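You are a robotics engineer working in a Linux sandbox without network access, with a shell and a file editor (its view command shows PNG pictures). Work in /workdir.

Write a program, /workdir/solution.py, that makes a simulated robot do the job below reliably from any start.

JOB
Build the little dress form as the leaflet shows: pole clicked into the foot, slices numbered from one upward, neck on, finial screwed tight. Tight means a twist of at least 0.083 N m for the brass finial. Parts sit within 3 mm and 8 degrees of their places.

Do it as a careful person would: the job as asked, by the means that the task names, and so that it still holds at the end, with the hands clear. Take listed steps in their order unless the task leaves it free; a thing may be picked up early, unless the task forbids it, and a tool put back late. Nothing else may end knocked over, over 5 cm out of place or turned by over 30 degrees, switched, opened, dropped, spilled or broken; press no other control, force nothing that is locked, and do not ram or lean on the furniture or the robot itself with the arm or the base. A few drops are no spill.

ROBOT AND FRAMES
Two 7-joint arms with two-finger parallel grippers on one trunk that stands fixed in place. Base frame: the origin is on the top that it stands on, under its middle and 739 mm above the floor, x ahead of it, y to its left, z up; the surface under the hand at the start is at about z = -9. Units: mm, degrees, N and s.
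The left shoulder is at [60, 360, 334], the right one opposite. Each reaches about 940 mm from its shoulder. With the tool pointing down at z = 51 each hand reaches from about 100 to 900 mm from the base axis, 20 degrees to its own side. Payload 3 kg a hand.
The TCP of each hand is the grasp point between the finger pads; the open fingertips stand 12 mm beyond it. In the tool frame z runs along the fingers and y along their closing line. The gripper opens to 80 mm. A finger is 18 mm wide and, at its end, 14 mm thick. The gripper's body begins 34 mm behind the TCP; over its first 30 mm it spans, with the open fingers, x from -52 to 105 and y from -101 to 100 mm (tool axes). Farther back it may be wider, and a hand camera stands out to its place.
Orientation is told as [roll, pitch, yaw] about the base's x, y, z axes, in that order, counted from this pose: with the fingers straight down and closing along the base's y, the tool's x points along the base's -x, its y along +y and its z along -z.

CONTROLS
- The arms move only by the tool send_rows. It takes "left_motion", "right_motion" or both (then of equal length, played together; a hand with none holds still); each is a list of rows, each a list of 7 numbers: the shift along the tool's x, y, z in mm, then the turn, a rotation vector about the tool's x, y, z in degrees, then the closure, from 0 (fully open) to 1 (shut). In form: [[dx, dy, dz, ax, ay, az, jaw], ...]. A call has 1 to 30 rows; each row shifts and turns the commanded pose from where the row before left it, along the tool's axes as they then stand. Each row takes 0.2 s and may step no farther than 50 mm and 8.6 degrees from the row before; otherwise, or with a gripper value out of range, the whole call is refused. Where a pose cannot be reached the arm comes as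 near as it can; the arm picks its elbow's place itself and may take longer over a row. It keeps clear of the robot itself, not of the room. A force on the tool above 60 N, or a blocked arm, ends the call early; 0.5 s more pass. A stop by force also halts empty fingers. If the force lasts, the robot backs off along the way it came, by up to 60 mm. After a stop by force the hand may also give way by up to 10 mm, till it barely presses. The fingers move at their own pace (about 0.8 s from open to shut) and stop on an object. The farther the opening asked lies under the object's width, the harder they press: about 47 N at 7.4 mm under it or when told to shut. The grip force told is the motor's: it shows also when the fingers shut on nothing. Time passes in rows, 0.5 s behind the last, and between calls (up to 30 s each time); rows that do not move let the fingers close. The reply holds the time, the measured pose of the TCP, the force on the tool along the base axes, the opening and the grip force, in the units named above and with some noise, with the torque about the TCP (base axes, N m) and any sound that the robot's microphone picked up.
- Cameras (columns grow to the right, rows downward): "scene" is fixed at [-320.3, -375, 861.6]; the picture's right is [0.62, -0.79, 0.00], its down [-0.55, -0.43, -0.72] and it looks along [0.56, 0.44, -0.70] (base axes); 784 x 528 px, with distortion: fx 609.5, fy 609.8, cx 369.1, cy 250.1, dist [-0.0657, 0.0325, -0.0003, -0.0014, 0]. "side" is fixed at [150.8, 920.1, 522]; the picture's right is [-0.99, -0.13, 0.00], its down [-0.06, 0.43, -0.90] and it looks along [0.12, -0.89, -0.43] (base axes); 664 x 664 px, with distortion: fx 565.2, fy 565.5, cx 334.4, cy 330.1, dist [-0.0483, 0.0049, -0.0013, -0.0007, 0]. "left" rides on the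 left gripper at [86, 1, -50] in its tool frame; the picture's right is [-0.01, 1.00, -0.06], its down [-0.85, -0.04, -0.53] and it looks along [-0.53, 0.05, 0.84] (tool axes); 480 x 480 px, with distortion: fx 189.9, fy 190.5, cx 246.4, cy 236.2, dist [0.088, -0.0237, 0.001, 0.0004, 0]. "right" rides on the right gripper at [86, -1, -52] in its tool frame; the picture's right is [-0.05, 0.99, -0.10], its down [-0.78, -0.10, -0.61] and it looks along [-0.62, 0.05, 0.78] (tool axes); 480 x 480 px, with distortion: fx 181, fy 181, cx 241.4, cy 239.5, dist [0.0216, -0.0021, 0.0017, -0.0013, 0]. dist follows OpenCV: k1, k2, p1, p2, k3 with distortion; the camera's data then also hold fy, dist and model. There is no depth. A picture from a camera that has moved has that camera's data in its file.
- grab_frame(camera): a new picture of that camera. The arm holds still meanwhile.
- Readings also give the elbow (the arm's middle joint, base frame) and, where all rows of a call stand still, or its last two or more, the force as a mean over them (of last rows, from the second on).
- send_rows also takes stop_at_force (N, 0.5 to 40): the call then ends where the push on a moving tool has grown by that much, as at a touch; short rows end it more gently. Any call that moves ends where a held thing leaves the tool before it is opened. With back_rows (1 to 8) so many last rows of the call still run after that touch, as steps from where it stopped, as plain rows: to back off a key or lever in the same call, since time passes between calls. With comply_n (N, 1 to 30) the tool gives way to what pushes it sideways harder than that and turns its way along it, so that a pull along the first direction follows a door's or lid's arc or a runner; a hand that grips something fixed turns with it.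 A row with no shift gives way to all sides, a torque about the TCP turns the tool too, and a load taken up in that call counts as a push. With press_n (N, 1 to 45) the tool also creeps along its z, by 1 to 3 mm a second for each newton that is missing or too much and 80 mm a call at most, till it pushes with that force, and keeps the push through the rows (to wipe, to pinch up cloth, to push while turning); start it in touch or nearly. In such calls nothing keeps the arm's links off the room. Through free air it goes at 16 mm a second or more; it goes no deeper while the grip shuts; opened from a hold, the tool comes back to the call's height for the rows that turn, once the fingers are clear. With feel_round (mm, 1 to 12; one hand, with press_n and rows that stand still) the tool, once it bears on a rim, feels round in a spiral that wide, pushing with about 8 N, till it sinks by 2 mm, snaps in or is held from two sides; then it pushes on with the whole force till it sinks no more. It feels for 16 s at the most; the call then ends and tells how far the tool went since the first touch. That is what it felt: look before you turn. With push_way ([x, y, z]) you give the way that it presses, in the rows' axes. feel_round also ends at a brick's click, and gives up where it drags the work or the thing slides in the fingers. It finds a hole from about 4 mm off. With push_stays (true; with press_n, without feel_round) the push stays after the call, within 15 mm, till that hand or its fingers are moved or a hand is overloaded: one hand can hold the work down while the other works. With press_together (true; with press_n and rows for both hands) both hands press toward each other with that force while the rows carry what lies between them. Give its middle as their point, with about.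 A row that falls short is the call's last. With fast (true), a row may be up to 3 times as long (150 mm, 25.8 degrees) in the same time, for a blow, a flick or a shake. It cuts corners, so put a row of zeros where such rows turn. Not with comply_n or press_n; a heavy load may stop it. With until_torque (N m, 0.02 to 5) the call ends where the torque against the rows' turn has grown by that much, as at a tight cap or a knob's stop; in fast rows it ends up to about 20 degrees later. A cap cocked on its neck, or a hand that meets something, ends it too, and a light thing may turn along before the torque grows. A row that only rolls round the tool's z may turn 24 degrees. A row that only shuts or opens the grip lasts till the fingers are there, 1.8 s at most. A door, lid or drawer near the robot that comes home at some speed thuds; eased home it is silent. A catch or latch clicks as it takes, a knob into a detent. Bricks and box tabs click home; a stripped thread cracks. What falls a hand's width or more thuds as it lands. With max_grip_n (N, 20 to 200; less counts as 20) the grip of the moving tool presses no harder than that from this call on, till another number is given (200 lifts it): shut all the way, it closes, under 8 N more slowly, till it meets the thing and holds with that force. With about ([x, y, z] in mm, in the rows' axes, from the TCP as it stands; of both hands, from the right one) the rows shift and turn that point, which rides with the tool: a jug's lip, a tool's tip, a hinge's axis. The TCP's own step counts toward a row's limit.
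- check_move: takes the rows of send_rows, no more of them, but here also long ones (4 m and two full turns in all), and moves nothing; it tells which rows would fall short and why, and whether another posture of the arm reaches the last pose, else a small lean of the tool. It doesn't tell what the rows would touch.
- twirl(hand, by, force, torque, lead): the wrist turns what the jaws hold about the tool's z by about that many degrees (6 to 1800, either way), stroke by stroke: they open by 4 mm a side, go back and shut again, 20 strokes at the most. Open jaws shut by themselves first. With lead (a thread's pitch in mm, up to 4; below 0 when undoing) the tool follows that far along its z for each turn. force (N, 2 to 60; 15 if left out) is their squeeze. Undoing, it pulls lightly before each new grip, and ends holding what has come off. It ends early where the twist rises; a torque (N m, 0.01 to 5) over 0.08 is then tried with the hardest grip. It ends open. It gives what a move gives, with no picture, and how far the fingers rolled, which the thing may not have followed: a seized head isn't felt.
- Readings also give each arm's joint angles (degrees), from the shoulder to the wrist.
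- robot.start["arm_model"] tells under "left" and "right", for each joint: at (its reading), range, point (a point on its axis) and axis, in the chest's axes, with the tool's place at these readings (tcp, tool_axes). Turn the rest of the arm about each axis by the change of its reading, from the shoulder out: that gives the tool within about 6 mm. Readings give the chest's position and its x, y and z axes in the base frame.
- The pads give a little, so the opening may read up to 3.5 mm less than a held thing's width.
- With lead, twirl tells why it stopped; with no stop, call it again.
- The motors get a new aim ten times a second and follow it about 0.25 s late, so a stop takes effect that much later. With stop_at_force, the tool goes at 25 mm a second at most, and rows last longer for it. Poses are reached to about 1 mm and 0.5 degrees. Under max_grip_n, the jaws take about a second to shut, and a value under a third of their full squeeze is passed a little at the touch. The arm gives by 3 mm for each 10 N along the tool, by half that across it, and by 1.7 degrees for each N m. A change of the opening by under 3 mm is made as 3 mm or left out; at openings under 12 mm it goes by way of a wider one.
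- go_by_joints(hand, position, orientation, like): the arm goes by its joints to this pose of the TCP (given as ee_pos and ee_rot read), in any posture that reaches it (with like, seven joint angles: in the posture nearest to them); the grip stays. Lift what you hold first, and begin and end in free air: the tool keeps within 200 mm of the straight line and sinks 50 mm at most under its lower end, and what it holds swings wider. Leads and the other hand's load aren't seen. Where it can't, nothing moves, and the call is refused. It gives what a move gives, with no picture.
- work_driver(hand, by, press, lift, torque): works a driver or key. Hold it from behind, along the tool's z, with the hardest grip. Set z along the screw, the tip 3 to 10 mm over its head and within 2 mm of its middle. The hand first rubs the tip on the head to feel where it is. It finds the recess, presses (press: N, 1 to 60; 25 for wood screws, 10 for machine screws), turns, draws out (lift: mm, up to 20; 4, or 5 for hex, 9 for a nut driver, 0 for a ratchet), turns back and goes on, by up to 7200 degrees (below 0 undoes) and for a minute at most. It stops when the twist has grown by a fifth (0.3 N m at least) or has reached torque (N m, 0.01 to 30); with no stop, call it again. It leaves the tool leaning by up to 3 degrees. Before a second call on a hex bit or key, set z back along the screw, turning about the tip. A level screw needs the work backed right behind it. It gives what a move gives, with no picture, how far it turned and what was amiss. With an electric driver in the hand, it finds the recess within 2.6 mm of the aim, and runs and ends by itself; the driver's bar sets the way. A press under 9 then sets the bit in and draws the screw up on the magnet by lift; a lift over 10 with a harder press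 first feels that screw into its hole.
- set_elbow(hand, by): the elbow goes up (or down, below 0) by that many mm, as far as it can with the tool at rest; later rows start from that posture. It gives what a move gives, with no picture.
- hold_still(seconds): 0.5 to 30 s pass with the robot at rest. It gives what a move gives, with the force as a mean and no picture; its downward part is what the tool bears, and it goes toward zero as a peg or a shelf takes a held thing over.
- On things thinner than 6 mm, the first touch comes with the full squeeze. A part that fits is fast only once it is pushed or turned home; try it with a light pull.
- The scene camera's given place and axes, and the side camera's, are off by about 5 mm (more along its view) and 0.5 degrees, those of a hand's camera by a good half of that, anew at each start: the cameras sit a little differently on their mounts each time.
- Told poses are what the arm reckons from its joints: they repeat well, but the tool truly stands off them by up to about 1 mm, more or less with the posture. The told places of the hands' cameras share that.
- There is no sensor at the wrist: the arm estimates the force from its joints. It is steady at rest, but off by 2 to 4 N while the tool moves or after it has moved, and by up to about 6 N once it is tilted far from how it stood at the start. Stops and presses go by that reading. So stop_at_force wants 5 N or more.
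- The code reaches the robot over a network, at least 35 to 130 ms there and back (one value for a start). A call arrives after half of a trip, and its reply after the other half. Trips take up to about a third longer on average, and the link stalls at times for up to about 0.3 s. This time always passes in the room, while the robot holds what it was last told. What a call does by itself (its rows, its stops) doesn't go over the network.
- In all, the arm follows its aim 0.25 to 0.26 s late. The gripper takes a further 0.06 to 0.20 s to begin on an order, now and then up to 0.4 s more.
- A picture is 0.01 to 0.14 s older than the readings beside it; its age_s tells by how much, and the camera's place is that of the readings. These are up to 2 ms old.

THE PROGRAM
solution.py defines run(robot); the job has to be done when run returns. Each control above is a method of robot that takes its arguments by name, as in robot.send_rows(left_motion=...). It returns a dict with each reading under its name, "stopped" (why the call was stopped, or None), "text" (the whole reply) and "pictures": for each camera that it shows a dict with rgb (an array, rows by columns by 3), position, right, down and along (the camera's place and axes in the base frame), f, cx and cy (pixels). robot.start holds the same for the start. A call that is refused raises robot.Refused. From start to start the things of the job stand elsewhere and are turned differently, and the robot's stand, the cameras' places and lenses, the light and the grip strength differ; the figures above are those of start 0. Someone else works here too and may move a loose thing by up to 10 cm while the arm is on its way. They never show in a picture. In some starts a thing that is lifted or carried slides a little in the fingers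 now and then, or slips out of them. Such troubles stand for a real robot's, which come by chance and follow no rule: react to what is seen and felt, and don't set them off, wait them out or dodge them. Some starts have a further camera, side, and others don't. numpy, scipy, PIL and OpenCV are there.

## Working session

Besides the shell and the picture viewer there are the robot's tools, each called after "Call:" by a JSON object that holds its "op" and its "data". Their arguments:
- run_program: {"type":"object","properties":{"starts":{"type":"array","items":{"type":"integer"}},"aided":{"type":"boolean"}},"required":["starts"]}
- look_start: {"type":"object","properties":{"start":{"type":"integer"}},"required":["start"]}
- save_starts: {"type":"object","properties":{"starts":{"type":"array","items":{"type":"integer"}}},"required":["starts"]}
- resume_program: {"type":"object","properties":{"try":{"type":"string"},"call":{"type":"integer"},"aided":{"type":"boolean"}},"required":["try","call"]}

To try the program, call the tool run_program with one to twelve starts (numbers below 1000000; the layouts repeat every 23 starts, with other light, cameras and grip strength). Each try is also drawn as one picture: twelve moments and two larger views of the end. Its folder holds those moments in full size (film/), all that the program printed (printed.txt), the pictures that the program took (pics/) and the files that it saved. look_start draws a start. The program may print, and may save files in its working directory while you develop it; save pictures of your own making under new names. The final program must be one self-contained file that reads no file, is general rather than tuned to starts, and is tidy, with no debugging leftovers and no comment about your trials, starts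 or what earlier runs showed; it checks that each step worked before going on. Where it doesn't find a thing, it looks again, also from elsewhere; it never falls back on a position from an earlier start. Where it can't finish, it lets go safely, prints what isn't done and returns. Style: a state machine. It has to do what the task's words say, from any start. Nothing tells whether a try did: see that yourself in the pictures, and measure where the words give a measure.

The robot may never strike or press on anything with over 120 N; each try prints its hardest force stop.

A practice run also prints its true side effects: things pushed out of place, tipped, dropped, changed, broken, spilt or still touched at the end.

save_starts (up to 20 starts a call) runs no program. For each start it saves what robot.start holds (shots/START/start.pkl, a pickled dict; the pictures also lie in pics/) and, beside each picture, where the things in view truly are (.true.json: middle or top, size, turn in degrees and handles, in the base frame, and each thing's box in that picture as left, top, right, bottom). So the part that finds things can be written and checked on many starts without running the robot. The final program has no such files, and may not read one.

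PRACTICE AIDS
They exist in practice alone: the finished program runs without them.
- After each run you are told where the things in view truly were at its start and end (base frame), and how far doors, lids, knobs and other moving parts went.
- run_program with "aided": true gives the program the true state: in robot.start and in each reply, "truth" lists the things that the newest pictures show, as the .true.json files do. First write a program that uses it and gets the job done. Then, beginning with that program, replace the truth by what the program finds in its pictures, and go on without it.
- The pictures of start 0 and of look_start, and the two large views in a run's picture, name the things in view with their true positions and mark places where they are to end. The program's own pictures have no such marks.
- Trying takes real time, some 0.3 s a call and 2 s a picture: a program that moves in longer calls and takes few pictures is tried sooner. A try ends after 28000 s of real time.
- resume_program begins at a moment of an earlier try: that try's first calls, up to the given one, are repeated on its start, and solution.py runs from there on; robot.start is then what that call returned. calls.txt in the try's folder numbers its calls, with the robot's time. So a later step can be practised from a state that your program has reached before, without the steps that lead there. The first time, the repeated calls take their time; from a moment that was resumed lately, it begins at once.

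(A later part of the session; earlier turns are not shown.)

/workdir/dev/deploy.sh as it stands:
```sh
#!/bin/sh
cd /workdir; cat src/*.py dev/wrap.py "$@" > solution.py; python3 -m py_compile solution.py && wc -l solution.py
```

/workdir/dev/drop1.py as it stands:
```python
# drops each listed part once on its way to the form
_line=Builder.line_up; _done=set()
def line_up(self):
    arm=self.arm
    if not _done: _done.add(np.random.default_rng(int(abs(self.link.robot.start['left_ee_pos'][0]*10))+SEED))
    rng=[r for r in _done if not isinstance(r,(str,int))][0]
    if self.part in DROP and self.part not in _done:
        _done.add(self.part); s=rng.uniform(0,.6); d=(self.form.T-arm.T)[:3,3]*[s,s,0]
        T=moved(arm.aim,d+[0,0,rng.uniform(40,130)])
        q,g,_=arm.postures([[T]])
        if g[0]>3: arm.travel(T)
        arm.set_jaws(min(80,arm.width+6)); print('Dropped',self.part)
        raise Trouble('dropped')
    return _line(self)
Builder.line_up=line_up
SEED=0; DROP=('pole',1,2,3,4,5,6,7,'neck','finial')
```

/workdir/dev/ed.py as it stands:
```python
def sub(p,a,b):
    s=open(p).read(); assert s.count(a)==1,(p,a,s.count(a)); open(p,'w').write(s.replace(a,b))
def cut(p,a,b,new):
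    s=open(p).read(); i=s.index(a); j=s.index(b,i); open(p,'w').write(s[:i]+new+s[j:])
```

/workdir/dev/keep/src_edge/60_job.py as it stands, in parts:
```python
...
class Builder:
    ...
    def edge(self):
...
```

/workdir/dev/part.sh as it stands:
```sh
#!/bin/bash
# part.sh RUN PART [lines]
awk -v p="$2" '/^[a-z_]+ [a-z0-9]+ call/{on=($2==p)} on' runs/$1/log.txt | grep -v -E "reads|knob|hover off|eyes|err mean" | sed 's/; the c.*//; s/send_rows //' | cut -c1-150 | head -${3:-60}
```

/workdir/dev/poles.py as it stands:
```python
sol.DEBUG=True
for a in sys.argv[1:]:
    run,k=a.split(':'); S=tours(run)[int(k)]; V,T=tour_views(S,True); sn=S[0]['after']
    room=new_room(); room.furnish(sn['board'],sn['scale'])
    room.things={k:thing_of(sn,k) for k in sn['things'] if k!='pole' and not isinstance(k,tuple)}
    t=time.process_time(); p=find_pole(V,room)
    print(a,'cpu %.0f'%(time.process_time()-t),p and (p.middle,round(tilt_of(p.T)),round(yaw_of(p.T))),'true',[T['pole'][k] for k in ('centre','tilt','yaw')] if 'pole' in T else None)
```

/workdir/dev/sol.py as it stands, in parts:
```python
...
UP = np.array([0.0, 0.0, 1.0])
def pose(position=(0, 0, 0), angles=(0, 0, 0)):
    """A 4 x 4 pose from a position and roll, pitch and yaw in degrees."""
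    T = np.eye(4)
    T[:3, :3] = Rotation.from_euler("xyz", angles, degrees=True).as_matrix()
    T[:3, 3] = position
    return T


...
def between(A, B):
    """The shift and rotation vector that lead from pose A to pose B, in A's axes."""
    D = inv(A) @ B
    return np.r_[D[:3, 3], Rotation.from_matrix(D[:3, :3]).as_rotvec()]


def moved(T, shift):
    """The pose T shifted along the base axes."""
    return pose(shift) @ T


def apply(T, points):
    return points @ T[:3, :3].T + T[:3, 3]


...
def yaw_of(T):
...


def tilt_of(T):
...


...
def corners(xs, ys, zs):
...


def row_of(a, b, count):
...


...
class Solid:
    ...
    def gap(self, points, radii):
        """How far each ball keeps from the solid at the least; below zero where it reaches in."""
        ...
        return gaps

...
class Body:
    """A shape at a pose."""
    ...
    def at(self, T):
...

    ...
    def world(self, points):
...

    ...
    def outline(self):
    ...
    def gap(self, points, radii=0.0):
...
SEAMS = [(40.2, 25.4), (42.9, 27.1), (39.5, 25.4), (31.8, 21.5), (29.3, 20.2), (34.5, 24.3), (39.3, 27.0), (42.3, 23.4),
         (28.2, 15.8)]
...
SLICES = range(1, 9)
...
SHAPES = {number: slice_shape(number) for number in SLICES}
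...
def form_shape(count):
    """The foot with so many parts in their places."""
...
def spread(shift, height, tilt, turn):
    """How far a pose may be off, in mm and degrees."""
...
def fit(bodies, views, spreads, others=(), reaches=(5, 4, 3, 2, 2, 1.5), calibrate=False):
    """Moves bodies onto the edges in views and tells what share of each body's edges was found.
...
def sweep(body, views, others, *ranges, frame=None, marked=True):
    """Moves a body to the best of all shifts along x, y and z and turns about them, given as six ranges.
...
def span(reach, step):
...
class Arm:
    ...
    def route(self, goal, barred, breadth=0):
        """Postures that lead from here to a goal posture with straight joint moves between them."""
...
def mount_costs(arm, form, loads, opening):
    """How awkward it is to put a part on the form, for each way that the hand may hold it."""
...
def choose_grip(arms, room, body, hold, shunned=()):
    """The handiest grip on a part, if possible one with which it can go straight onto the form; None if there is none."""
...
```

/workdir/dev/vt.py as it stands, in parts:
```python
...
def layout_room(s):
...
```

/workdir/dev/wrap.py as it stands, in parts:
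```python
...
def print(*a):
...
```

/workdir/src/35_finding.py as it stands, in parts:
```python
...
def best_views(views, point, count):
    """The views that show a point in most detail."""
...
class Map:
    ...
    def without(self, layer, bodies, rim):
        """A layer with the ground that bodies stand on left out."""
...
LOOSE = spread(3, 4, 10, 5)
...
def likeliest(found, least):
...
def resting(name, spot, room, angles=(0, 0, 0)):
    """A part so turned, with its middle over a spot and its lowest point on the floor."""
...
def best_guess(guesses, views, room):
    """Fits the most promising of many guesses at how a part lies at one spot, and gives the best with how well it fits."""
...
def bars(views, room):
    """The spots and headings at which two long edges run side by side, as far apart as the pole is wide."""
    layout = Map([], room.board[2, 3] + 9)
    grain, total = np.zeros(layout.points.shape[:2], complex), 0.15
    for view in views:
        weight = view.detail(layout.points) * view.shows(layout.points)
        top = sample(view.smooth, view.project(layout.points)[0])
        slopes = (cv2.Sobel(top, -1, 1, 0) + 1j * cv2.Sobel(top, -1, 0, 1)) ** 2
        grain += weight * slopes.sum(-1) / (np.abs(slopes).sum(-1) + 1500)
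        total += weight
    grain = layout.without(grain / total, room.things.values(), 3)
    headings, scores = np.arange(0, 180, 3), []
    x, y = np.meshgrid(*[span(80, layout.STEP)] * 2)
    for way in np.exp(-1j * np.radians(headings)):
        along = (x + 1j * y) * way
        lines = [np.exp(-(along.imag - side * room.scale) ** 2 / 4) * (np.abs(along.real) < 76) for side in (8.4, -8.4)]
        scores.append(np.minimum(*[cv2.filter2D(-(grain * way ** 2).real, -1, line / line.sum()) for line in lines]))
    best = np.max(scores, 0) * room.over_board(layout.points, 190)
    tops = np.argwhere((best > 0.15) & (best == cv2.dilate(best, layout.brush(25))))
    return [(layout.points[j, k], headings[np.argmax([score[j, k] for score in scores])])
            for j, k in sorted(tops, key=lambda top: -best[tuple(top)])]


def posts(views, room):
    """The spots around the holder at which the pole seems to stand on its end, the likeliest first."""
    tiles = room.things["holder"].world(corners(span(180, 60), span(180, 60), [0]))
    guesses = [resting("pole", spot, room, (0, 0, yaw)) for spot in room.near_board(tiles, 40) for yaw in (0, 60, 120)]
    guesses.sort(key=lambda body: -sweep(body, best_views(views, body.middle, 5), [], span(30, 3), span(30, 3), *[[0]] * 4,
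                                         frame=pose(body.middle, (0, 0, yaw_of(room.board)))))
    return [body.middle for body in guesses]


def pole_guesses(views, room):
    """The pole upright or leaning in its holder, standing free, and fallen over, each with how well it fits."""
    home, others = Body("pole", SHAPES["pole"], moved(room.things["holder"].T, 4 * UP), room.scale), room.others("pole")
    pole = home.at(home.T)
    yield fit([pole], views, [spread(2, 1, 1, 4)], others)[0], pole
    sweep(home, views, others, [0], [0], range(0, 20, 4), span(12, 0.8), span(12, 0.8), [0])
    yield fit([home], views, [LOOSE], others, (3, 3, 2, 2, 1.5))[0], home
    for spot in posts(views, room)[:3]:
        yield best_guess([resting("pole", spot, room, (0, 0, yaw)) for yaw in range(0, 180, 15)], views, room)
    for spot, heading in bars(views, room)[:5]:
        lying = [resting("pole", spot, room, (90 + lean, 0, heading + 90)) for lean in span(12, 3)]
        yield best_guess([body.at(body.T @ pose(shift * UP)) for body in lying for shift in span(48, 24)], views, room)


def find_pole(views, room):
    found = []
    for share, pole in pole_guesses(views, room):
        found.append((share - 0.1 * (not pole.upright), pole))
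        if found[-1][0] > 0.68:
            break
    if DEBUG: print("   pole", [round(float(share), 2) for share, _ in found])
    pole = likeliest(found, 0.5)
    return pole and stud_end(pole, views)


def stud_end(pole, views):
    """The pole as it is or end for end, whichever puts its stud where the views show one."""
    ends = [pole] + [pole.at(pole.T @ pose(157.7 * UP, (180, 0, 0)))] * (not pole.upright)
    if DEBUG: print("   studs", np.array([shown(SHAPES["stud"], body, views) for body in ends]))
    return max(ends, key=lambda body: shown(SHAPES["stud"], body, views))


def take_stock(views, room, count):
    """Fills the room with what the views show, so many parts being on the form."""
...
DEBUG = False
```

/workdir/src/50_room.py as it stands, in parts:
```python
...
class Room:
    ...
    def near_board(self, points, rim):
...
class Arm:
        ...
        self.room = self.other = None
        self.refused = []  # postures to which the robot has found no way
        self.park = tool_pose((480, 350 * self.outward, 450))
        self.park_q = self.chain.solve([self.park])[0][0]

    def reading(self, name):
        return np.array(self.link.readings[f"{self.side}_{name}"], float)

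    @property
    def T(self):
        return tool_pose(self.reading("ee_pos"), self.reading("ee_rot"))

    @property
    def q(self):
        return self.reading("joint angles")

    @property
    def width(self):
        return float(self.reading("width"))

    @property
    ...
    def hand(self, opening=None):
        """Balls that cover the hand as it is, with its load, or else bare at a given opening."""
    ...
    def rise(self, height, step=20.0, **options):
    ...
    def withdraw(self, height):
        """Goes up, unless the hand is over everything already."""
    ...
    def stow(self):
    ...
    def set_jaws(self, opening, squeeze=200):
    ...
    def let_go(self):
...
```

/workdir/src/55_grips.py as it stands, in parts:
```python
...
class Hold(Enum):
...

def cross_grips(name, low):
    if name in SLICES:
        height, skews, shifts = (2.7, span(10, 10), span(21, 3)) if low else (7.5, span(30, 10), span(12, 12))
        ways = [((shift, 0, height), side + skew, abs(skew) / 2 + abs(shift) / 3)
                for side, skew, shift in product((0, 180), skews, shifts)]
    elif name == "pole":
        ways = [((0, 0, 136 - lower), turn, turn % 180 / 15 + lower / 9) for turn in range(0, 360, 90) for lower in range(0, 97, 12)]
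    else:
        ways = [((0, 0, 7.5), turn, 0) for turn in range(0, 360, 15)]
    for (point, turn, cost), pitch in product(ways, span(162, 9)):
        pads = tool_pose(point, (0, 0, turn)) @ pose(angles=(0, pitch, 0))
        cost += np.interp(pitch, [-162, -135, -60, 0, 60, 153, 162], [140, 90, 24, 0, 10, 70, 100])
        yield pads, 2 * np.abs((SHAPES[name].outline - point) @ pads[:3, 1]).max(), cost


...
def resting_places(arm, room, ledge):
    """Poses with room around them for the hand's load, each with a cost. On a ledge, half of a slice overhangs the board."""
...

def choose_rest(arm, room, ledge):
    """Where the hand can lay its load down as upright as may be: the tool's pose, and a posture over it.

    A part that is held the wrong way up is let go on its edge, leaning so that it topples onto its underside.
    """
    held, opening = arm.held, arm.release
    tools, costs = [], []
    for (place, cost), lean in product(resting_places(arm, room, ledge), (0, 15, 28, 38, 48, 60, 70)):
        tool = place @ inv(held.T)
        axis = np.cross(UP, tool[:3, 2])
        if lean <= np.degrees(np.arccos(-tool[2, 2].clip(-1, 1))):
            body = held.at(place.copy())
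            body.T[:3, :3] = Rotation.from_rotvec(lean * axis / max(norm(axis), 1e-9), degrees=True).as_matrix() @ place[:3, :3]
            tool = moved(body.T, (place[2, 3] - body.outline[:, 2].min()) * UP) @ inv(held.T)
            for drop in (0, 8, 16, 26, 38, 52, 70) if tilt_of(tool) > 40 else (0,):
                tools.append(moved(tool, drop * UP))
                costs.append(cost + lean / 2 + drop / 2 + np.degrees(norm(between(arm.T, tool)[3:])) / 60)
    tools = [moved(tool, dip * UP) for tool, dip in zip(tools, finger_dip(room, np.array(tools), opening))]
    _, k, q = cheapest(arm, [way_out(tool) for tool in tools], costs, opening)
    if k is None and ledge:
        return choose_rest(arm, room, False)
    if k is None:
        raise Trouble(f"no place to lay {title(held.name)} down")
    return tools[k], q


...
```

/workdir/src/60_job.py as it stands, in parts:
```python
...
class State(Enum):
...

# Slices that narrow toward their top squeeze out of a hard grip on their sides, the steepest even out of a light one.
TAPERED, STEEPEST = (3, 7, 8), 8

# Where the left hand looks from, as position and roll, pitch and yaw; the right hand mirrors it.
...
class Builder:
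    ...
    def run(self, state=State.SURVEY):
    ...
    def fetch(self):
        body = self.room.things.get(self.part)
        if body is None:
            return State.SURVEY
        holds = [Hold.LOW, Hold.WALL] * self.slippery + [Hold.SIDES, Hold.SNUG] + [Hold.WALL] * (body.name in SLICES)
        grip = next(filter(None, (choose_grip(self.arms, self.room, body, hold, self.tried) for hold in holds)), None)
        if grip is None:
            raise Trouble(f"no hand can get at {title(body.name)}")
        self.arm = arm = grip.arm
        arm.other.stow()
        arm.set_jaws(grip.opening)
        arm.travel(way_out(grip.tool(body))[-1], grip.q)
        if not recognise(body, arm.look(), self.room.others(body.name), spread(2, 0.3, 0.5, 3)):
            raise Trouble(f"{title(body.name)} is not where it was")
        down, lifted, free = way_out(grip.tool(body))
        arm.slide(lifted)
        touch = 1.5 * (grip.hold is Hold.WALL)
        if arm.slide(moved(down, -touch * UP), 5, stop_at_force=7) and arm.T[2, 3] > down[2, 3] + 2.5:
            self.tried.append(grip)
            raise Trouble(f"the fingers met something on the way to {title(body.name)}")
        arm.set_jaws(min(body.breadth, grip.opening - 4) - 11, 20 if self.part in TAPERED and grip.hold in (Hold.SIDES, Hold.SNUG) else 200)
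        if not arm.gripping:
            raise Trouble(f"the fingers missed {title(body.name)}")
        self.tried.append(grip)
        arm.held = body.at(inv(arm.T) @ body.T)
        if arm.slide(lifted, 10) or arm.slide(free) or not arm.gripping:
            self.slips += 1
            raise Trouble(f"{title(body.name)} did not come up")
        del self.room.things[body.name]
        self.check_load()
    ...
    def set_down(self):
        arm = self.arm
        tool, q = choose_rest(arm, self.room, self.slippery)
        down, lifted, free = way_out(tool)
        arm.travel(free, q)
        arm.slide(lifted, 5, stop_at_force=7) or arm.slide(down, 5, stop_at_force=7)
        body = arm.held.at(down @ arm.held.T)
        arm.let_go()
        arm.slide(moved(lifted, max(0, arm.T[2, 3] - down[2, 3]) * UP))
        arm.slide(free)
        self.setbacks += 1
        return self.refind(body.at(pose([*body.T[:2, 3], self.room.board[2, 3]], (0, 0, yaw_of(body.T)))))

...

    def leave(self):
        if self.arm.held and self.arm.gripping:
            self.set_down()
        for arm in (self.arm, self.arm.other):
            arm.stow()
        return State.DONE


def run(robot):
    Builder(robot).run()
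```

```bash
cd /workdir && python3 - <<'E'
exec(open('dev/ed.py').read())
F='src/35_finding.py'; R='src/50_room.py'; G='src/55_grips.py'; J='src/60_job.py'
cut(F,'def posts(','def stud_end(','''def pole_guesses(views, room):
    """The pole upright or leaning in its holder, standing free, and fallen over, each with how well it fits."""
    home, others = Body("pole", SHAPES["pole"], moved(room.things["holder"].T, 4 * UP), room.scale), room.others("pole")
    pole = home.at(home.T)
    yield fit([pole], views, [spread(2, 1, 1, 4)], others)[0], pole
    pole = home.at(home.T)
    sweep(pole, views, others, [0], [0], range(0, 20, 4), span(12, 0.8), span(12, 0.8), [0])
    yield fit([pole], views, [LOOSE], others, (3, 3, 2, 2, 1.5))[0], pole
    tiles = home.world(np.array(sorted(corners(span(200, 50), span(200, 50), [0]), key=norm)))
    for spot, yaw in product(room.near_board(tiles, 25), (0, 60, 120)):
        pole = resting("pole", spot, room, (0, 0, yaw))
        seen = best_views(views, pole.middle, 5)
        sweep(pole, seen, [], span(27, 3), span(27, 3), *[[0]] * 4, frame=home.T)
        if fit([pole], seen, [spread(3, 1, 0.3, 30)], reaches=(4, 3, 2, 1.5))[0] > 0.45:
            yield fit([pole], views, [spread(2, 1, 1, 10)], others)[0], pole
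    for spot, heading in bars(views, room)[:5]:
        lying = [resting("pole", spot, room, (90 + lean, 0, heading + 90)) for lean in span(12, 3)]
        yield best_guess([body.at(body.T @ pose(shift * UP)) for body in lying for shift in span(48, 24)], views, room)


def find_pole(views, room):
    """The pole, wherever it is. Many edges on the bench look somewhat like a lying one, so that has to fit better."""
    found = []
    for share, pole in pole_guesses(views, room):
        found.append((share - 0.1 * (not pole.upright), pole))
        if found[-1][0] > 0.62:
            break
    if DEBUG: print("   pole", [round(float(share), 2) for share, _ in found])
    pole = likeliest(found, 0.48)
    return pole and stud_end(pole, views)


''')
sub(F,"layout.without(grain / total, room.things.values(), 3)","layout.without(grain / total, [*room.things.values(), *room.stand], 3)")
E
./py 037_start0:1 037_start0:3 037_start15:1 037_start15:2 037_start6:1 037_start8:1 035_start0:1 035_start3:1 035_start6:1 035_start8:1 038_start12:0 038_start14:0 038_start20:0 < dev/poles.py | grep -v -E "guess|studs"
```

```text
   pole [0.17, 0.38, 0.73]
037_start0:1 cpu 2 (array([336.25, -83.03,  81.37]), 0, 80) true [[336.0, -83.0, 81.0], 0, 79.0]
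   pole [0.16, 0.31, 0.77]
037_start0:3 cpu 2 (array([336.38, -82.37,  81.07]), 0, 80) true [[336.0, -83.0, 81.0], 0, 79.0]
   pole [0.22, 0.26, 0.69]
037_start15:1 cpu 3 (array([ 427.79, -109.  ,   82.22]), 0, 96) true [[427.0, -109.0, 82.0], 0, 95.0]
   pole [0.23, 0.24, 0.54, 0.41, 0.36, 0.39, 0.35, 0.36]
037_start15:2 cpu 24 (array([ 427.71, -108.05,   80.55]), 0, -15) true [[427.0, -109.0, 82.0], 0, 95.0]
   pole [0.74]
037_start6:1 cpu 0 (array([ 373.07, -115.57,   83.78]), 0, 84) true [[373.0, -117.0, 84.0], 0, 82.0]
   pole [0.11, 0.14, 0.71]
037_start8:1 cpu 12 (array([ 305.87, -239.86,    8.28]), 90, -92) true [[307.0, -239.0, 9.0], 90, -92.0]
   pole [0.14, 0.15, 0.67]
035_start0:1 cpu 14 (array([215.26, -71.18,   1.45]), 90, -170) true [[216.0, -71.0, 3.0], 90, 10.0]
   pole [0.13, 0.17, 0.6, 0.33, 0.36, 0.23, 0.41]
035_start3:1 cpu 23 (array([529.94, -21.94,   5.33]), 89, -180) true [[530.0, -32.0, 2.0], 90, -179.0]
   pole [0.14, 0.17, 0.4, 0.25, 0.37, 0.08, 0.01]
035_start6:1 cpu 21 None true [[293.0, -234.0, 2.0], 90, 85.0]
   pole [0.12, 0.12, 0.39, 0.45, 0.47, 0.35, 0.73]
035_start8:1 cpu 22 (array([ 374.32, -251.91,    9.95]), 90, 178) true [[374.0, -255.0, 9.0], 90, 178.0]
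   pole [0.66]
038_start12:0 cpu 0 (array([ 400.06, -184.06,   86.56]), 0, 84) true None
   pole [0.67]
038_start14:0 cpu 0 (array([445.26,  19.09,  95.58]), 0, 87) true None
   pole [0.67]
038_start20:0 cpu 0 (array([418.6 , -92.47,  89.86]), 0, 81) true None
```

```bash
cd /workdir && python3 - <<'E'
exec(open('dev/ed.py').read())
F='src/35_finding.py'; R='src/50_room.py'; G='src/55_grips.py'; J='src/60_job.py'
sub(F,'''> 0.45:
            yield fit([pole], views, [spread(2, 1, 1, 10)], others)[0], pole
''','''> 0.42:
            yield best_guess([resting("pole", pole.middle, room, (0, 0, turn)) for turn in range(0, 180, 15)], views, room)
''')
sub(J,'''# Slices that narrow toward their top squeeze out of a hard grip on their sides, the steepest even out of a light one.
TAPERED, STEEPEST = (3, 7, 8), 8
''','''# Slices that narrow upward by so many mm a side squeeze out of a hard grip on their sides, or even out of a light one.
TAPERED, STEEP = 2.5, 6.0
''')
sub(J,'''    @property
    def slippery(self):
        return self.part == STEEPEST or (self.part in TAPERED and self.slips > 0)
''','''    @property
    def slippery(self):
        """Whether the present part, lying face up, has to be taken by its bottom edge."""
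        return taper(self.part) > (TAPERED if self.slips else STEEP)
''')
sub(J,"[Hold.LOW, Hold.WALL] * self.slippery + [Hold.SIDES, Hold.SNUG] + [Hold.WALL] * (body.name in SLICES)",
 "[Hold.LOW, Hold.WALL] * (self.slippery and body.upright) + [Hold.SIDES, Hold.SNUG]\n        holds += [Hold.WALL] * (body.name in SLICES)")
sub(J,'''        arm.set_jaws(min(body.breadth, grip.opening - 4) - 11, 20 if self.part in TAPERED and grip.hold in (Hold.SIDES, Hold.SNUG) else 200)
''','''        gentle = taper(body.name) * body.T[2, 2] > TAPERED and grip.hold in (Hold.SIDES, Hold.SNUG)
        arm.set_jaws(min(body.breadth, grip.opening - 4) - 11, 20 if gentle else 200)
''')
sub(G,'''def cross_grips(name, low):''','''def taper(name):
    """By how much a slice narrows toward its top, at each side."""
    return SEAMS[name - 1][1] - SEAMS[name][1] if name in SLICES else 0


def cross_grips(name, low):''')
cut(G,'def choose_rest(','    tools = [moved(tool, dip','''def choose_rest(arm, room, ledge):
    """Where the hand can lay its load down as upright as may be: the tool's pose, and a posture over it.

    A part that is held the wrong way up is let go on its edge, leaning so that it topples onto its underside.
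    Failing that, it is laid down as it hangs under the hand.
    """
    held, opening = arm.held, arm.release
    slant = np.degrees(np.arccos(-held.T[2, 2].clip(-1, 1)))
    leans = [lean for lean in (0, 15, 28, 38, 48, 60, 70) if lean <= slant] + [slant] * int(slant > 70)
    tools, costs = [], []
    for (place, cost), lean in product(resting_places(arm, room, ledge), leans[:1] if held.name == "pole" else leans):
        axis = np.cross(UP, (place @ inv(held.T))[:3, 2])
        body = held.at(place.copy())
        body.T[:3, :3] = Rotation.from_rotvec(lean * axis / max(norm(axis), 1e-9), degrees=True).as_matrix() @ place[:3, :3]
        tool = moved(body.T, (place[2, 3] - body.outline[:, 2].min()) * UP) @ inv(held.T)
        for drop in (0, 8, 16, 26, 38, 52, 70) if tilt_of(tool) > 40 else (0,):
            tools.append(moved(tool, drop * UP))
            costs.append(cost + lean / 2 + 50 * (lean > 70) + drop / 2 + np.degrees(norm(between(arm.T, tool)[3:])) / 60)
''')
cut(J,'    def leave(self):','def run(robot)','''    def leave(self):
        arm = self.arm
        if arm.held and arm.gripping:
            try:
                self.set_down()
            except Trouble:
                arm.rise(self.room.board[2, 3] - arm.held.at(arm.T @ arm.held.T).outline[:, 2].min(), 5, stop_at_force=6)
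        arm.let_go()
        arm.withdraw(40)
        arm.stow()
        arm.other.stow()
        return State.DONE


''')
E
cat dev/right.py; ./py 0 3 6 8 < dev/right.py
```

```text
# ./py layouts...  : put a part down fallen at random spots, plan grip + rest
for s in map(int,sys.argv[1:]):
    link,room,L,R,T=layout_room(s); rng=np.random.default_rng(s); base=dict(room.things); out=[]
    for name,ang in ((1,(180,0)),(4,(180,0)),(7,(180,0)),(8,(180,0)),('neck',(180,0)),('neck',(95,0)),('finial',(0,116)),('pole',(90,0))):
        c=ORDER.index(name); room.things={k:b for k,b in base.items() if k not in ORDER[:c+1]}
        f=room.things.pop('foot',None) or room.things['form']; room.things['form']=Body('form',form_shape(c),f.T,f.scale)
        for _ in range(200):
            u=rng.uniform(0,.7); b=resting(name,base[name].T[:3,3]*(1-u)+f.T[:3,3]*u+rng.normal(0,40,3),room,(*ang,rng.uniform(0,360)))
            pts=np.vstack([b.outline,row_of(b.T[:3,3],b.world(b.shape.height*UP),12)])
            if min(o.gap(pts).min() for o in room.things.values())>4: break
        room.things[name]=b; t=time.time()
        for a in (L,R): a.held=None; link.readings[a.side+'_joint angles']=a.park_q
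        g=choose_grip((L,R),room,b,Hold.SIDES) or choose_grip((L,R),room,b,Hold.SNUG)
        if g is None: out.append(f'{name}{ang[0]}: NO GRIP'); continue
        a=g.arm; tool=g.tool(b); a.held=b.at(inv(tool)@b.T); del room.things[name]; link.readings[a.side+'_width']=g.opening-14; link.readings[a.side+'_joint angles']=g.q
        rel=np.degrees(np.arccos(-a.held.T[2,2]))*np.sign(a.held.T[0,2])
        if np.isfinite(mount_costs(a,room.things['form'],[a.held],a.release)): out.append(f'{name}{ang[0]}: rel {rel:.0f} mount'); continue
        try:
            tool,q=choose_rest(a,room,False); B=a.held.at(tool@a.held.T); n=len(a.route(q,[]))
            out.append(f'{name}: rel {rel:.0f} lean {np.degrees(np.arccos(B.T[2,2])):.0f} drop {B.outline[:,2].min()-room.board[2,3]:.0f} n{n} {time.time()-t:.0f}s')
        except Trouble as e: out.append(f'{name}: rel {rel:.0f} FAIL {str(e)[:8]}')
    print(s,' | '.join(out))
0 1: rel 153 lean 70 drop 8 n2 6s | 4: rel 153 lean 70 drop 16 n2 6s | 7: rel 153 lean 70 drop 8 n2 5s | 8: rel 153 lean 70 drop 8 n2 6s | neck: rel 153 lean 70 drop 38 n3 8s | neck95: rel 63 mount | finial: rel 90 lean 38 drop -0 n2 19s | pole90: NO GRIP
3 1: rel 153 lean 70 drop 8 n2 6s | 4: rel 153 lean 70 drop 16 n2 6s | 7: rel 153 lean 70 drop 8 n2 6s | 8: rel 153 lean 70 drop 8 n2 6s | neck: rel 153 lean 70 drop 38 n2 6s | neck95: rel 63 mount | finial: rel 135 lean 70 drop 16 n2 18s | pole90: NO GRIP
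6 1: rel -135 lean 70 drop 38 n2 9s | 4: rel 153 lean 70 drop 8 n3 7s | 7: rel 153 lean 70 drop 8 n3 6s | 8: rel 153 lean 70 drop 8 n2 7s | neck: rel 153 lean 70 drop 38 n2 7s | neck: rel 99 lean 48 drop 0 n2 7s | finial: rel 90 lean 38 drop 0 n1 17s | pole90: rel 72 mount
8 1: rel 153 lean 70 drop 8 n1 6s | 4: rel 153 lean 70 drop 16 n2 7s | 7: rel 153 lean 70 drop 8 n2 6s | 8: rel 153 lean 70 drop 0 n3 12s | neck: rel 153 lean 70 drop 38 n2 6s | neck95: rel 72 mount | finial: rel 90 lean 38 drop -0 n1 18s | pole: rel 81 FAIL no place
```

```bash
cd /workdir && dev/part.sh 037_start8 pole 70 | grep -v -E "slice|guess" | tail -32; dev/part.sh 037_start8 2 70 | grep -v -E "slice |guess [nf]" | tail -32; cat > dev/poler.py <<'E'
import collections
N=collections.Counter()
for s in map(int,sys.argv[1:]):
    link,room,L,R,T=layout_room(s); rng=np.random.default_rng(s); base=dict(room.things); out=[]; name='pole'
    for rep in range(4):
        room.things={k:b for k,b in base.items() if k!='pole'}
        f=room.things.pop('foot',None) or room.things['form']; room.things['form']=Body('form',form_shape(0),f.T,f.scale)
        for _ in range(2000):
            u=rng.uniform(0,1); foot=base[name].T[:3,3]*(1-u)+f.T[:3,3]*u+rng.normal(0,30,3); b=resting(name,foot,room,(90,0,rng.uniform(0,360)))
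            b=resting(name,b.world(np.array([0,0,167.])),room,(90,0,yaw_of(b.T)))
            pts=np.vstack([b.outline,row_of(b.T[:3,3],b.world(b.shape.height*UP),22)])
            if min(o.gap(pts).min() for o in room.things.values())>8: break
        room.things[name]=b; t=time.time()
        for a in (L,R): a.held=None; link.readings[a.side+'_joint angles']=a.park_q
        g=choose_grip((L,R),room,b,Hold.SIDES) or choose_grip((L,R),room,b,Hold.SNUG)
        tag=f'{apply(inv(room.board),b.middle)[:2].round()}'
        if g is None: out.append(f'{tag} NO GRIP'); N['none']+=1; continue
        a=g.arm; tool=g.tool(b); a.held=b.at(inv(tool)@b.T); del room.things[name]; link.readings[a.side+'_width']=g.opening-14; link.readings[a.side+'_joint angles']=g.q
        rel=np.degrees(np.arccos(-a.held.T[2,2]))*np.sign(a.held.T[0,2])
        if np.isfinite(mount_costs(a,room.things['form'],[a.held],a.release)): out.append(f'rel {rel:.0f} at {g.pads[2,3]:.0f} mount'); N['mount']+=1; continue
        try:
            tool,q=choose_rest(a,room,False); B=a.held.at(tool@a.held.T); n=len(a.route(q,[])); N['rest']+=1
            out.append(f'rel {rel:.0f} lean {np.degrees(np.arccos(B.T[2,2])):.0f} drop {B.outline[:,2].min()-room.board[2,3]:.0f} n{n} {time.time()-t:.0f}s')
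        except Trouble as e: out.append(f'{tag} rel {rel:.0f} FAIL {str(e)[:8]}'); N['fail']+=1
    print(s,' | '.join(out))
print(N)
E
./py 0 1 2 3 4 5 6 7 8 9 < dev/poler.py
```

```text
   studs [0.46]
fetch pole call 27 pic 10 t 43.6
   recognise pole 0.76
   studs [0.32]
   load 1 0.75 [  -0.24   -0.03 -140.34]
   load 2 0.76 [  -0.24   -0.02 -140.37]
   held right [  -0.24   -0.02 -140.37] [-0.1  0.1  0.6] w 11.1 tool [ 424.5 -254.5  209.7] [ 0.3  0.2 88.1]
   ! 38 ['heard: thud']
Dropped pole
LINE_UP: dropped
recover pole call 38 pic 12 t 78.9
survey pole call 40 pic 12 t 82.2
   pole [0.11, 0.13, 0.81, 0.49, 0.45, 0.46, 0.5]
   studs [0.57 0.29]
fetch pole call 63 pic 22 t 121.3
   recognise pole 0.8
   studs [0.42 0.08]
   load 1 0.69 [126.07  -0.03 -50.92]
   load 2 0.61 [126.68  -1.77 -47.58]
   load 3 0.69 [126.07  -0.03 -50.92]
   held left [126.07  -0.03 -50.92] [ 71.9  -0.1 -90.1] w 15.9 tool [ 242.9 -236.9   77.8] [ -0.2 -17.9  -2. ]
line_up pole call 72 pic 24 t 166.5
   load 1 0.81 [126.03  -0.07 -50.92]
   held left [126.03  -0.07 -50.92] [ 71.8  -0.1 -90. ] w 15.9 tool [ 328.5 -172.9  205.1] [ 0.2 71.7  7. ]
lower pole call 76 pic 25 t 173.1
   ! 80 ['stopped in row 9 (left hand): the force on the tool changed by as much as was asked
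   lowered 18.0 [0. 0.] off [0.15 0.06]
regrip pole call 80 pic 25 t 178.1
click pole call 86 pic 25 t 188.8
   ! 89 ['heard: snap']
inspect pole call 90 pic 25 t 194.5
   mounted pole 0.77 [-0.18 -0.23  0.4 ]
recover 2 call 161 pic 44 t 326.1
survey 2 call 164 pic 44 t 330.2
   guess 2 [276.52 -60.57  10.43] [0.43, 0.97]
fetch 2 call 187 pic 54 t 367.4
   recognise 2 0.91
   load 1 0.66 [-0.79 -0.68  1.22]
   load 2 0.95 [ 5.4  -0.61 -2.25]
   held left [ 5.4  -0.61 -2.25] [-176.2  -27.   173.9] w 52.5 tool [287.6 -49.   77.2] [   0.3  -27.  -134.5]
line_up 2 call 196 pic 56 t 399.9
   held left [ 5.4  -0.61 -2.25] [-176.2  -27.   173.9] w 52.5 tool [287.6 -49.   77.2] [   0.3  -27.  -134.5]
set_down 2 call 196 pic 56 t 399.9
   !refused 197 go_by_joints it found no way there; nothing moved
   !refused 199 go_by_joints it found no way there; nothing moved
   !refused 200 go_by_joints it found no way there; nothing moved
   !refused 202 go_by_joints it found no way there; nothing moved
   recognise 2 0.11
survey 2 call 210 pic 57 t 421.7
fetch 2 call 233 pic 67 t 460.2
   recognise 2 0.95
   load 1 0.81 [ -0.68   0.15 -12.61]
   held right [ -0.68   0.15 -12.61] [  0.2  -0.4 180. ] w 51.8 tool [316.2 130.6  78.6] [   0.2    0.2 -137.8]
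line_up 2 call 242 pic 69 t 486.7
   load 1 0.71 [ -0.94   0.14 -12.53]
   load 2 0.71 [ -0.94   0.14 -12.53]
   load 3 0.71 [ -0.94   0.14 -12.53]
   form 0.92 tip 0.79 [-0.04  0.01  0.24]
   held right [ -0.94   0.14 -12.53] [  0.2  -0.4 180. ] w 51.8 tool [ 319.  -172.2  227. ] [ 0.4 -0.2 93.5]
lower 2 call 245 pic 70 t 493.2
   lowered 38.2 [0. 0.] off [-0.3  0.4]
inspect 2 call 247 pic 70 t 497.7
   ! 248 ['heard: thud']
   mounted 2 0.71 [-0.05  0.1   0.79]
0 rel 63 at 76 mount | [ 146. -164.] NO GRIP | rel -63 at 52 mount | rel 63 at 136 mount
1 rel 72 at 144 mount | rel 63 at 144 mount | rel -54 at 68 mount | [  49. -145.] NO GRIP
2 rel 63 at 135 mount | [  53. -140.] NO GRIP | rel 72 at 135 mount | rel 72 at 135 mount
3 rel 72 at 145 mount | rel 90 lean 0 drop 30 n2 0s | rel 81 lean 0 drop 4 n2 1s | rel 63 at 94 mount
4 rel 72 at 100 mount | rel 72 at 76 mount | rel 63 at 76 mount | rel 63 at 135 mount
5 rel 72 at 136 mount | rel 81 lean 0 drop 3 n2 0s | rel 72 at 124 mount | rel 63 at 136 mount
6 rel 72 at 136 mount | rel -45 at 136 mount | rel 72 at 88 mount | [-74. -90.] NO GRIP
7 rel 72 at 145 mount | rel 72 at 145 mount | rel 63 at 132 mount | rel 72 at 107 mount
8 rel -72 at 135 mount | rel 72 at 135 mount | rel -72 at 111 mount | rel 63 at 75 mount
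9 rel 63 at 137 mount | rel 63 at 137 mount | rel 63 at 137 mount | rel 72 at 125 mount
Counter({'mount': 33, 'none': 4, 'rest': 3})
```

```bash
cd /workdir && python3 - <<'E'
exec(open('dev/ed.py').read())
J='src/60_job.py'
sub(J,"choose_rest(arm, self.room, self.slippery)","choose_rest(arm, self.room, self.slippery and arm.held.T[2, 2] < 0)")
E
dev/deploy.sh dev/drop1.py
```

```text
2019 solution.py
```

Call:
{"op": "run_program", "data": {"starts": [0,6,8,15], "aided": true}}

```text
start 0: the program ran to its end; ended at 1012 s after 535 calls; force stops 0; side effects: none; picture: runs/039_start0/film.png
truly, at the start (base frame, mm): iron foot middle [291.0, -13.0, 24.0], turned -95.0 degrees; number one slice middle [263.0, -360.0, 2.0], turned 82.0 degrees; number two slice middle [271.0, -119.0, 5.0], turned -117.0 degrees; number three slice middle [125.0, 56.0, -1.0], turned 97.0 degrees; number four slice middle [334.0, 298.0, 5.0], turned -1.0 degrees; number five slice middle [387.0, 18.0, 5.0], turned -6.0 degrees; number six slice middle [376.0, 141.0, 5.0], turned 179.0 degrees; number seven slice middle [219.0, 293.0, 5.0], turned -166.0 degrees; number eight slice middle [153.0, -220.0, 5.0], turned 77.0 degrees; wooden neck middle [485.0, 309.0, 3.0], turned -7.0 degrees; flat pole middle [359.0, -116.0, 84.0], turned 79.0 degrees; brass finial middle [440.0, 288.0, 11.0], turned -16.0 degrees; leaflet middle [557.0, -68.0, 124.0], turned -102.0 degrees; blue work board middle [292.0, 2.0, 6.0], turned -101.0 degrees; orange t-shirt middle [359.0, 520.0, 22.0], its own corners (two of the hem, then the upper outer ends) [[366.0, 484.0, -2.0], [374.0, 510.0, -7.0], [453.0, 560.0, -8.0], [254.0, 512.0, -7.0]], the middle of its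 top edge [349.0, 566.0, -7.0], 21% lying open
truly, at the end (base frame, mm): iron foot middle [292.0, -11.0, 24.0], turned -98.0 degrees; number one slice middle [292.0, -10.0, 59.0], turned -97.0 degrees; number two slice middle [292.0, -10.0, 74.0], turned -101.0 degrees; number three slice middle [292.0, -11.0, 89.0], turned 83.0 degrees; number four slice middle [292.0, -11.0, 103.0], turned -97.0 degrees; number five slice middle [292.0, -11.0, 118.0], turned 83.0 degrees; number six slice middle [292.0, -11.0, 133.0], turned -97.0 degrees; number seven slice middle [292.0, -10.0, 148.0], turned 83.0 degrees; number eight slice middle [154.0, -220.0, 5.0], turned 77.0 degrees; wooden neck middle [485.0, 309.0, 3.0], turned -7.0 degrees; flat pole middle [292.0, -11.0, 114.0], turned 83.0 degrees; brass finial middle [440.0, 288.0, 11.0], turned -16.0 degrees; blue work board middle [292.0, 2.0, 6.0], turned -101.0 degrees; leaflet middle [557.0, -68.0, 124.0], turned -102.0 degrees
Dropped pole
LINE_UP: dropped
Dropped 1
LINE_UP: dropped
FETCH: the fingers met something on the way to slice 2
Dropped 2
LINE_UP: dropped
INSPECT: slice 2 is not to be seen in its place
Dropped 3
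LINE_UP: dropped
Dropped 4
LINE_UP: dropped
Dropped 5
LINE_UP: dropped
Dropped 6
LINE_UP: dropped
Dropped 7
LINE_UP: dropped
Traceback (most recent call last):
  File "solution.py", line 2002, in run
    try: _run(Spy(robot))
         ~~~~^^^^^^^^^^^^
  File "solution.py", line 1939, in run
    Builder(robot).run()
    ~~~~~~~~~~~~~~~~~~^^
  File "solution.py", line 1682, in run
    state = getattr(self, state.name.lower())()
  File "solution.py", line 1986, in new
    try: return old(self)
                ~~~^^^^^^
  File "solution.py", line 1735, in fetch
    holds = [Hold.LOW, Hold.WALL] * (self.slippery and body.upright) + [Hold.SIDES, Hold.SNUG]
            ~~~~~~~~~~~~~~~~~~~~~~^~~~~~~~~~~~~~~~~~~~~~~~~~~~~~~~~~
TypeError: can't multiply sequence by non-int of type 'numpy.bool'

start 6: the program ran to its end; ended at 993 s after 517 calls; force stops 0; side effects: none; picture: runs/039_start6/film.png
truly, at the start (base frame, mm): iron foot middle [285.0, -44.0, 24.0], turned 6.0 degrees; number one slice middle [168.0, -106.0, 4.0], turned 135.0 degrees; number two slice middle [183.0, 235.0, 3.0], turned 114.0 degrees; number three slice middle [180.0, -271.0, 4.0], turned -145.0 degrees; number four slice middle [441.0, 144.0, 4.0], turned 68.0 degrees; number five slice middle [426.0, 287.0, 4.0], turned -80.0 degrees; number six slice middle [328.0, 190.0, 4.0], turned -165.0 degrees; number seven slice middle [306.0, -177.0, 4.0], turned -150.0 degrees; number eight slice middle [392.0, -282.0, 4.0], turned -172.0 degrees; wooden neck middle [237.0, 116.0, 5.0], turned 178.0 degrees; flat pole middle [373.0, -117.0, 84.0], turned 82.0 degrees; brass finial middle [234.0, 314.0, 11.0], turned 73.0 degrees; leaflet middle [561.0, -38.0, 124.0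], turned -98.0 degrees; blue work board middle [299.0, -3.0, 5.0], turned -98.0 degrees
truly, at the end (base frame, mm): iron foot middle [285.0, -44.0, 24.0], turned 6.0 degrees; number one slice middle [285.0, -44.0, 58.0], turned 4.0 degrees; number two slice middle [285.0, -44.0, 73.0], turned -176.0 degrees; number three slice middle [285.0, -44.0, 88.0], turned -174.0 degrees; number four slice middle [284.0, -44.0, 103.0], turned 5.0 degrees; number five slice middle [284.0, -44.0, 118.0], turned -176.0 degrees; number six slice middle [284.0, -44.0, 133.0], turned -174.0 degrees; number seven slice middle [284.0, -45.0, 148.0], turned -174.0 degrees; number eight slice middle [392.0, -282.0, 4.0], turned -172.0 degrees; wooden neck middle [237.0, 116.0, 5.0], turned 178.0 degrees; flat pole middle [285.0, -44.0, 114.0], turned 6.0 degrees; brass finial middle [234.0, 314.0, 11.0], turned 73.0 degrees; blue work board middle [299.0, -3.0, 5.0], turned -98.0 degrees; leaflet middle [561.0, -38.0, 124.0], turned -98.0 degrees
Dropped pole
LINE_UP: dropped
Dropped 1
LINE_UP: dropped
FETCH: slice 2 is not where it was
Dropped 2
LINE_UP: dropped
Dropped 3
LINE_UP: dropped
Dropped 4
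LINE_UP: dropped
Dropped 5
LINE_UP: dropped
Dropped 6
LINE_UP: dropped
Dropped 7
LINE_UP: dropped
Traceback (most recent call last):
  File "solution.py", line 2002, in run
    try: _run(Spy(robot))
         ~~~~^^^^^^^^^^^^
  File "solution.py", line 1939, in run
    Builder(robot).run()
    ~~~~~~~~~~~~~~~~~~^^
  File "solution.py", line 1682, in run
    state = getattr(self, state.name.lower())()
  File "solution.py", line 1986, in new
    try: return old(self)
                ~~~^^^^^^
  File "solution.py", line 1735, in fetch
    holds = [Hold.LOW, Hold.WALL] * (self.slippery and body.upright) + [Hold.SIDES, Hold.SNUG]
            ~~~~~~~~~~~~~~~~~~~~~~^~~~~~~~~~~~~~~~~~~~~~~~~~~~~~~~~~
TypeError: can't multiply sequence by non-int of type 'numpy.bool'

start 8: the program ran to its end; ended at 1122 s after 576 calls; force stops 0; side effects: none; picture: runs/039_start8/film.png
truly, at the start (base frame, mm): iron foot middle [319.0, -173.0, 30.0], turned 97.0 degrees; number one slice middle [301.0, -433.0, 11.0], turned -165.0 degrees; number two slice middle [269.0, -29.0, 11.0], turned -153.0 degrees; number three slice middle [138.0, -161.0, 5.0], turned 48.0 degrees; number four slice middle [502.0, 149.0, 9.0], turned -53.0 degrees; number five slice middle [437.0, -164.0, 11.0], turned 178.0 degrees; number six slice middle [341.0, -289.0, 11.0], turned -96.0 degrees; number seven slice middle [412.0, 4.0, 11.0], turned -170.0 degrees; number eight slice middle [457.0, -404.0, 11.0], turned 176.0 degrees; wooden neck middle [424.0, 162.0, 12.0], turned 83.0 degrees; flat pole middle [426.0, -254.0, 90.0], turned -92.0 degrees; brass finial middle [207.0, 158.0, 15.0], turned -2.0 degrees; leaflet middle [594.0, -145.0, 130.0], turned -93.0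 degrees; blue work board middle [340.0, -150.0, 12.0], turned -92.0 degrees
truly, at the end (base frame, mm): iron foot middle [319.0, -173.0, 30.0], turned 97.0 degrees; number one slice middle [319.0, -173.0, 65.0], turned -86.0 degrees; number two slice middle [319.0, -173.0, 79.0], turned 94.0 degrees; number three slice middle [319.0, -173.0, 94.0], turned -89.0 degrees; number four slice middle [320.0, -173.0, 109.0], turned -86.0 degrees; number five slice middle [319.0, -174.0, 124.0], turned 94.0 degrees; number six slice middle [319.0, -174.0, 138.0], turned -86.0 degrees; number seven slice middle [319.0, -173.0, 153.0], turned -86.0 degrees; number eight slice middle [457.0, -404.0, 11.0], turned 176.0 degrees; wooden neck middle [424.0, 162.0, 12.0], turned 83.0 degrees; flat pole middle [319.0, -173.0, 119.0], turned -86.0 degrees; brass finial middle [207.0, 158.0, 15.0], turned -2.0 degrees; blue work board middle [340.0, -150.0, 12.0], turned -92.0 degrees; leaflet middle [594.0, -145.0, 130.0], turned -93.0 degrees; orange t-shirt middle [324.0, 372.0, 28.0], its own corners (two of the hem, then the upper outer ends) [[336.0, 338.0, 4.0], [340.0, 365.0, -1.0], [410.0, 427.0, -1.0], [221.0, 347.0, -1.0]], the middle of its top edge [307.0, 416.0, 0.0], 21% lying open
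Dropped pole
LINE_UP: dropped
Dropped 1
LINE_UP: dropped
Dropped 2
LINE_UP: dropped
Dropped 3
LINE_UP: dropped
Dropped 4
LINE_UP: dropped
Dropped 5
LINE_UP: dropped
Dropped 6
LINE_UP: dropped
Dropped 7
LINE_UP: dropped
Traceback (most recent call last):
  File "solution.py", line 2002, in run
    try: _run(Spy(robot))
         ~~~~^^^^^^^^^^^^
  File "solution.py", line 1939, in run
    Builder(robot).run()
    ~~~~~~~~~~~~~~~~~~^^
  File "solution.py", line 1682, in run
    state = getattr(self, state.name.lower())()
  File "solution.py", line 1986, in new
    try: return old(self)
                ~~~^^^^^^
  File "solution.py", line 1735, in fetch
    holds = [Hold.LOW, Hold.WALL] * (self.slippery and body.upright) + [Hold.SIDES, Hold.SNUG]
            ~~~~~~~~~~~~~~~~~~~~~~^~~~~~~~~~~~~~~~~~~~~~~~~~~~~~~~~~
TypeError: can't multiply sequence by non-int of type 'numpy.bool'

start 15: the program ran to its end; ended at 955 s after 521 calls; force stops 0; side effects: none; picture: runs/039_start15/film.png
truly, at the start (base frame, mm): iron foot middle [354.0, -55.0, 24.0], turned -75.0 degrees; number one slice middle [356.0, -398.0, 2.0], turned -96.0 degrees; number two slice middle [368.0, 94.0, 4.0], turned 142.0 degrees; number three slice middle [252.0, 103.0, 4.0], turned -177.0 degrees; number four slice middle [325.0, 291.0, 4.0], turned 125.0 degrees; number five slice middle [474.0, -54.0, 4.0], turned 52.0 degrees; number six slice middle [248.0, -155.0, 4.0], turned 134.0 degrees; number seven slice middle [389.0, -157.0, 4.0], turned -1.0 degrees; number eight slice middle [496.0, -328.0, 4.0], turned -81.0 degrees; wooden neck middle [242.0, 257.0, 5.0], turned 116.0 degrees; flat pole middle [466.0, -138.0, 86.0], turned 95.0 degrees; brass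 finial middle [440.0, 295.0, 11.0], turned -153.0 degrees; leaflet middle [630.0, -18.0, 123.0], turned -86.0 degrees; blue work board middle [366.0, -39.0, 5.0], turned -86.0 degrees; orange t-shirt middle [294.0, 479.0, 21.0], its own corners (two of the hem, then the upper outer ends) [[310.0, 445.0, -3.0], [311.0, 473.0, -8.0], [374.0, 542.0, -9.0], [195.0, 443.0, -8.0]], the middle of its top edge [272.0, 521.0, -8.0], 21% lying open
truly, at the end (base frame, mm): iron foot middle [354.0, -55.0, 24.0], turned -75.0 degrees; number one slice middle [353.0, -55.0, 60.0], turned -75.0 degrees; number two slice middle [354.0, -54.0, 75.0], turned 107.0 degrees; number three slice middle [354.0, -55.0, 91.0], turned 106.0 degrees; number four slice middle [354.0, -54.0, 106.0], turned 106.0 degrees; number five slice middle [354.0, -55.0, 122.0], turned 107.0 degrees; number six slice middle [354.0, -55.0, 137.0], turned 107.0 degrees; number seven slice middle [353.0, -55.0, 153.0], turned 106.0 degrees; number eight slice middle [496.0, -328.0, 4.0], turned -81.0 degrees; wooden neck middle [242.0, 257.0, 5.0], turned 116.0 degrees; flat pole middle [354.0, -55.0, 117.0], turned 106.0 degrees; brass finial middle [440.0, 295.0, 11.0], turned -153.0 degrees; blue work board middle [366.0, -39.0, 5.0], turned -86.0 degrees; leaflet middle [631.0, -18.0, 123.0], turned -85.0 degrees
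Dropped pole
LINE_UP: dropped
Dropped 1
LINE_UP: dropped
Dropped 2
LINE_UP: dropped
Dropped 3
LINE_UP: dropped
Dropped 4
LINE_UP: dropped
Dropped 5
LINE_UP: dropped
Dropped 6
LINE_UP: dropped
Dropped 7
LINE_UP: dropped
Traceback (most recent call last):
  File "solution.py", line 2002, in run
    try: _run(Spy(robot))
         ~~~~^^^^^^^^^^^^
  File "solution.py", line 1939, in run
    Builder(robot).run()
    ~~~~~~~~~~~~~~~~~~^^
  File "solution.py", line 1682, in run
    state = getattr(self, state.name.lower())()
  File "solution.py", line 1986, in new
    try: return old(self)
                ~~~^^^^^^
  File "solution.py", line 1735, in fetch
    holds = [Hold.LOW, Hold.WALL] * (self.slippery and body.upright) + [Hold.SIDES, Hold.SNUG]
            ~~~~~~~~~~~~~~~~~~~~~~^~~~~~~~~~~~~~~~~~~~~~~~~~~~~~~~~~
TypeError: can't multiply sequence by non-int of type 'numpy.bool'
```

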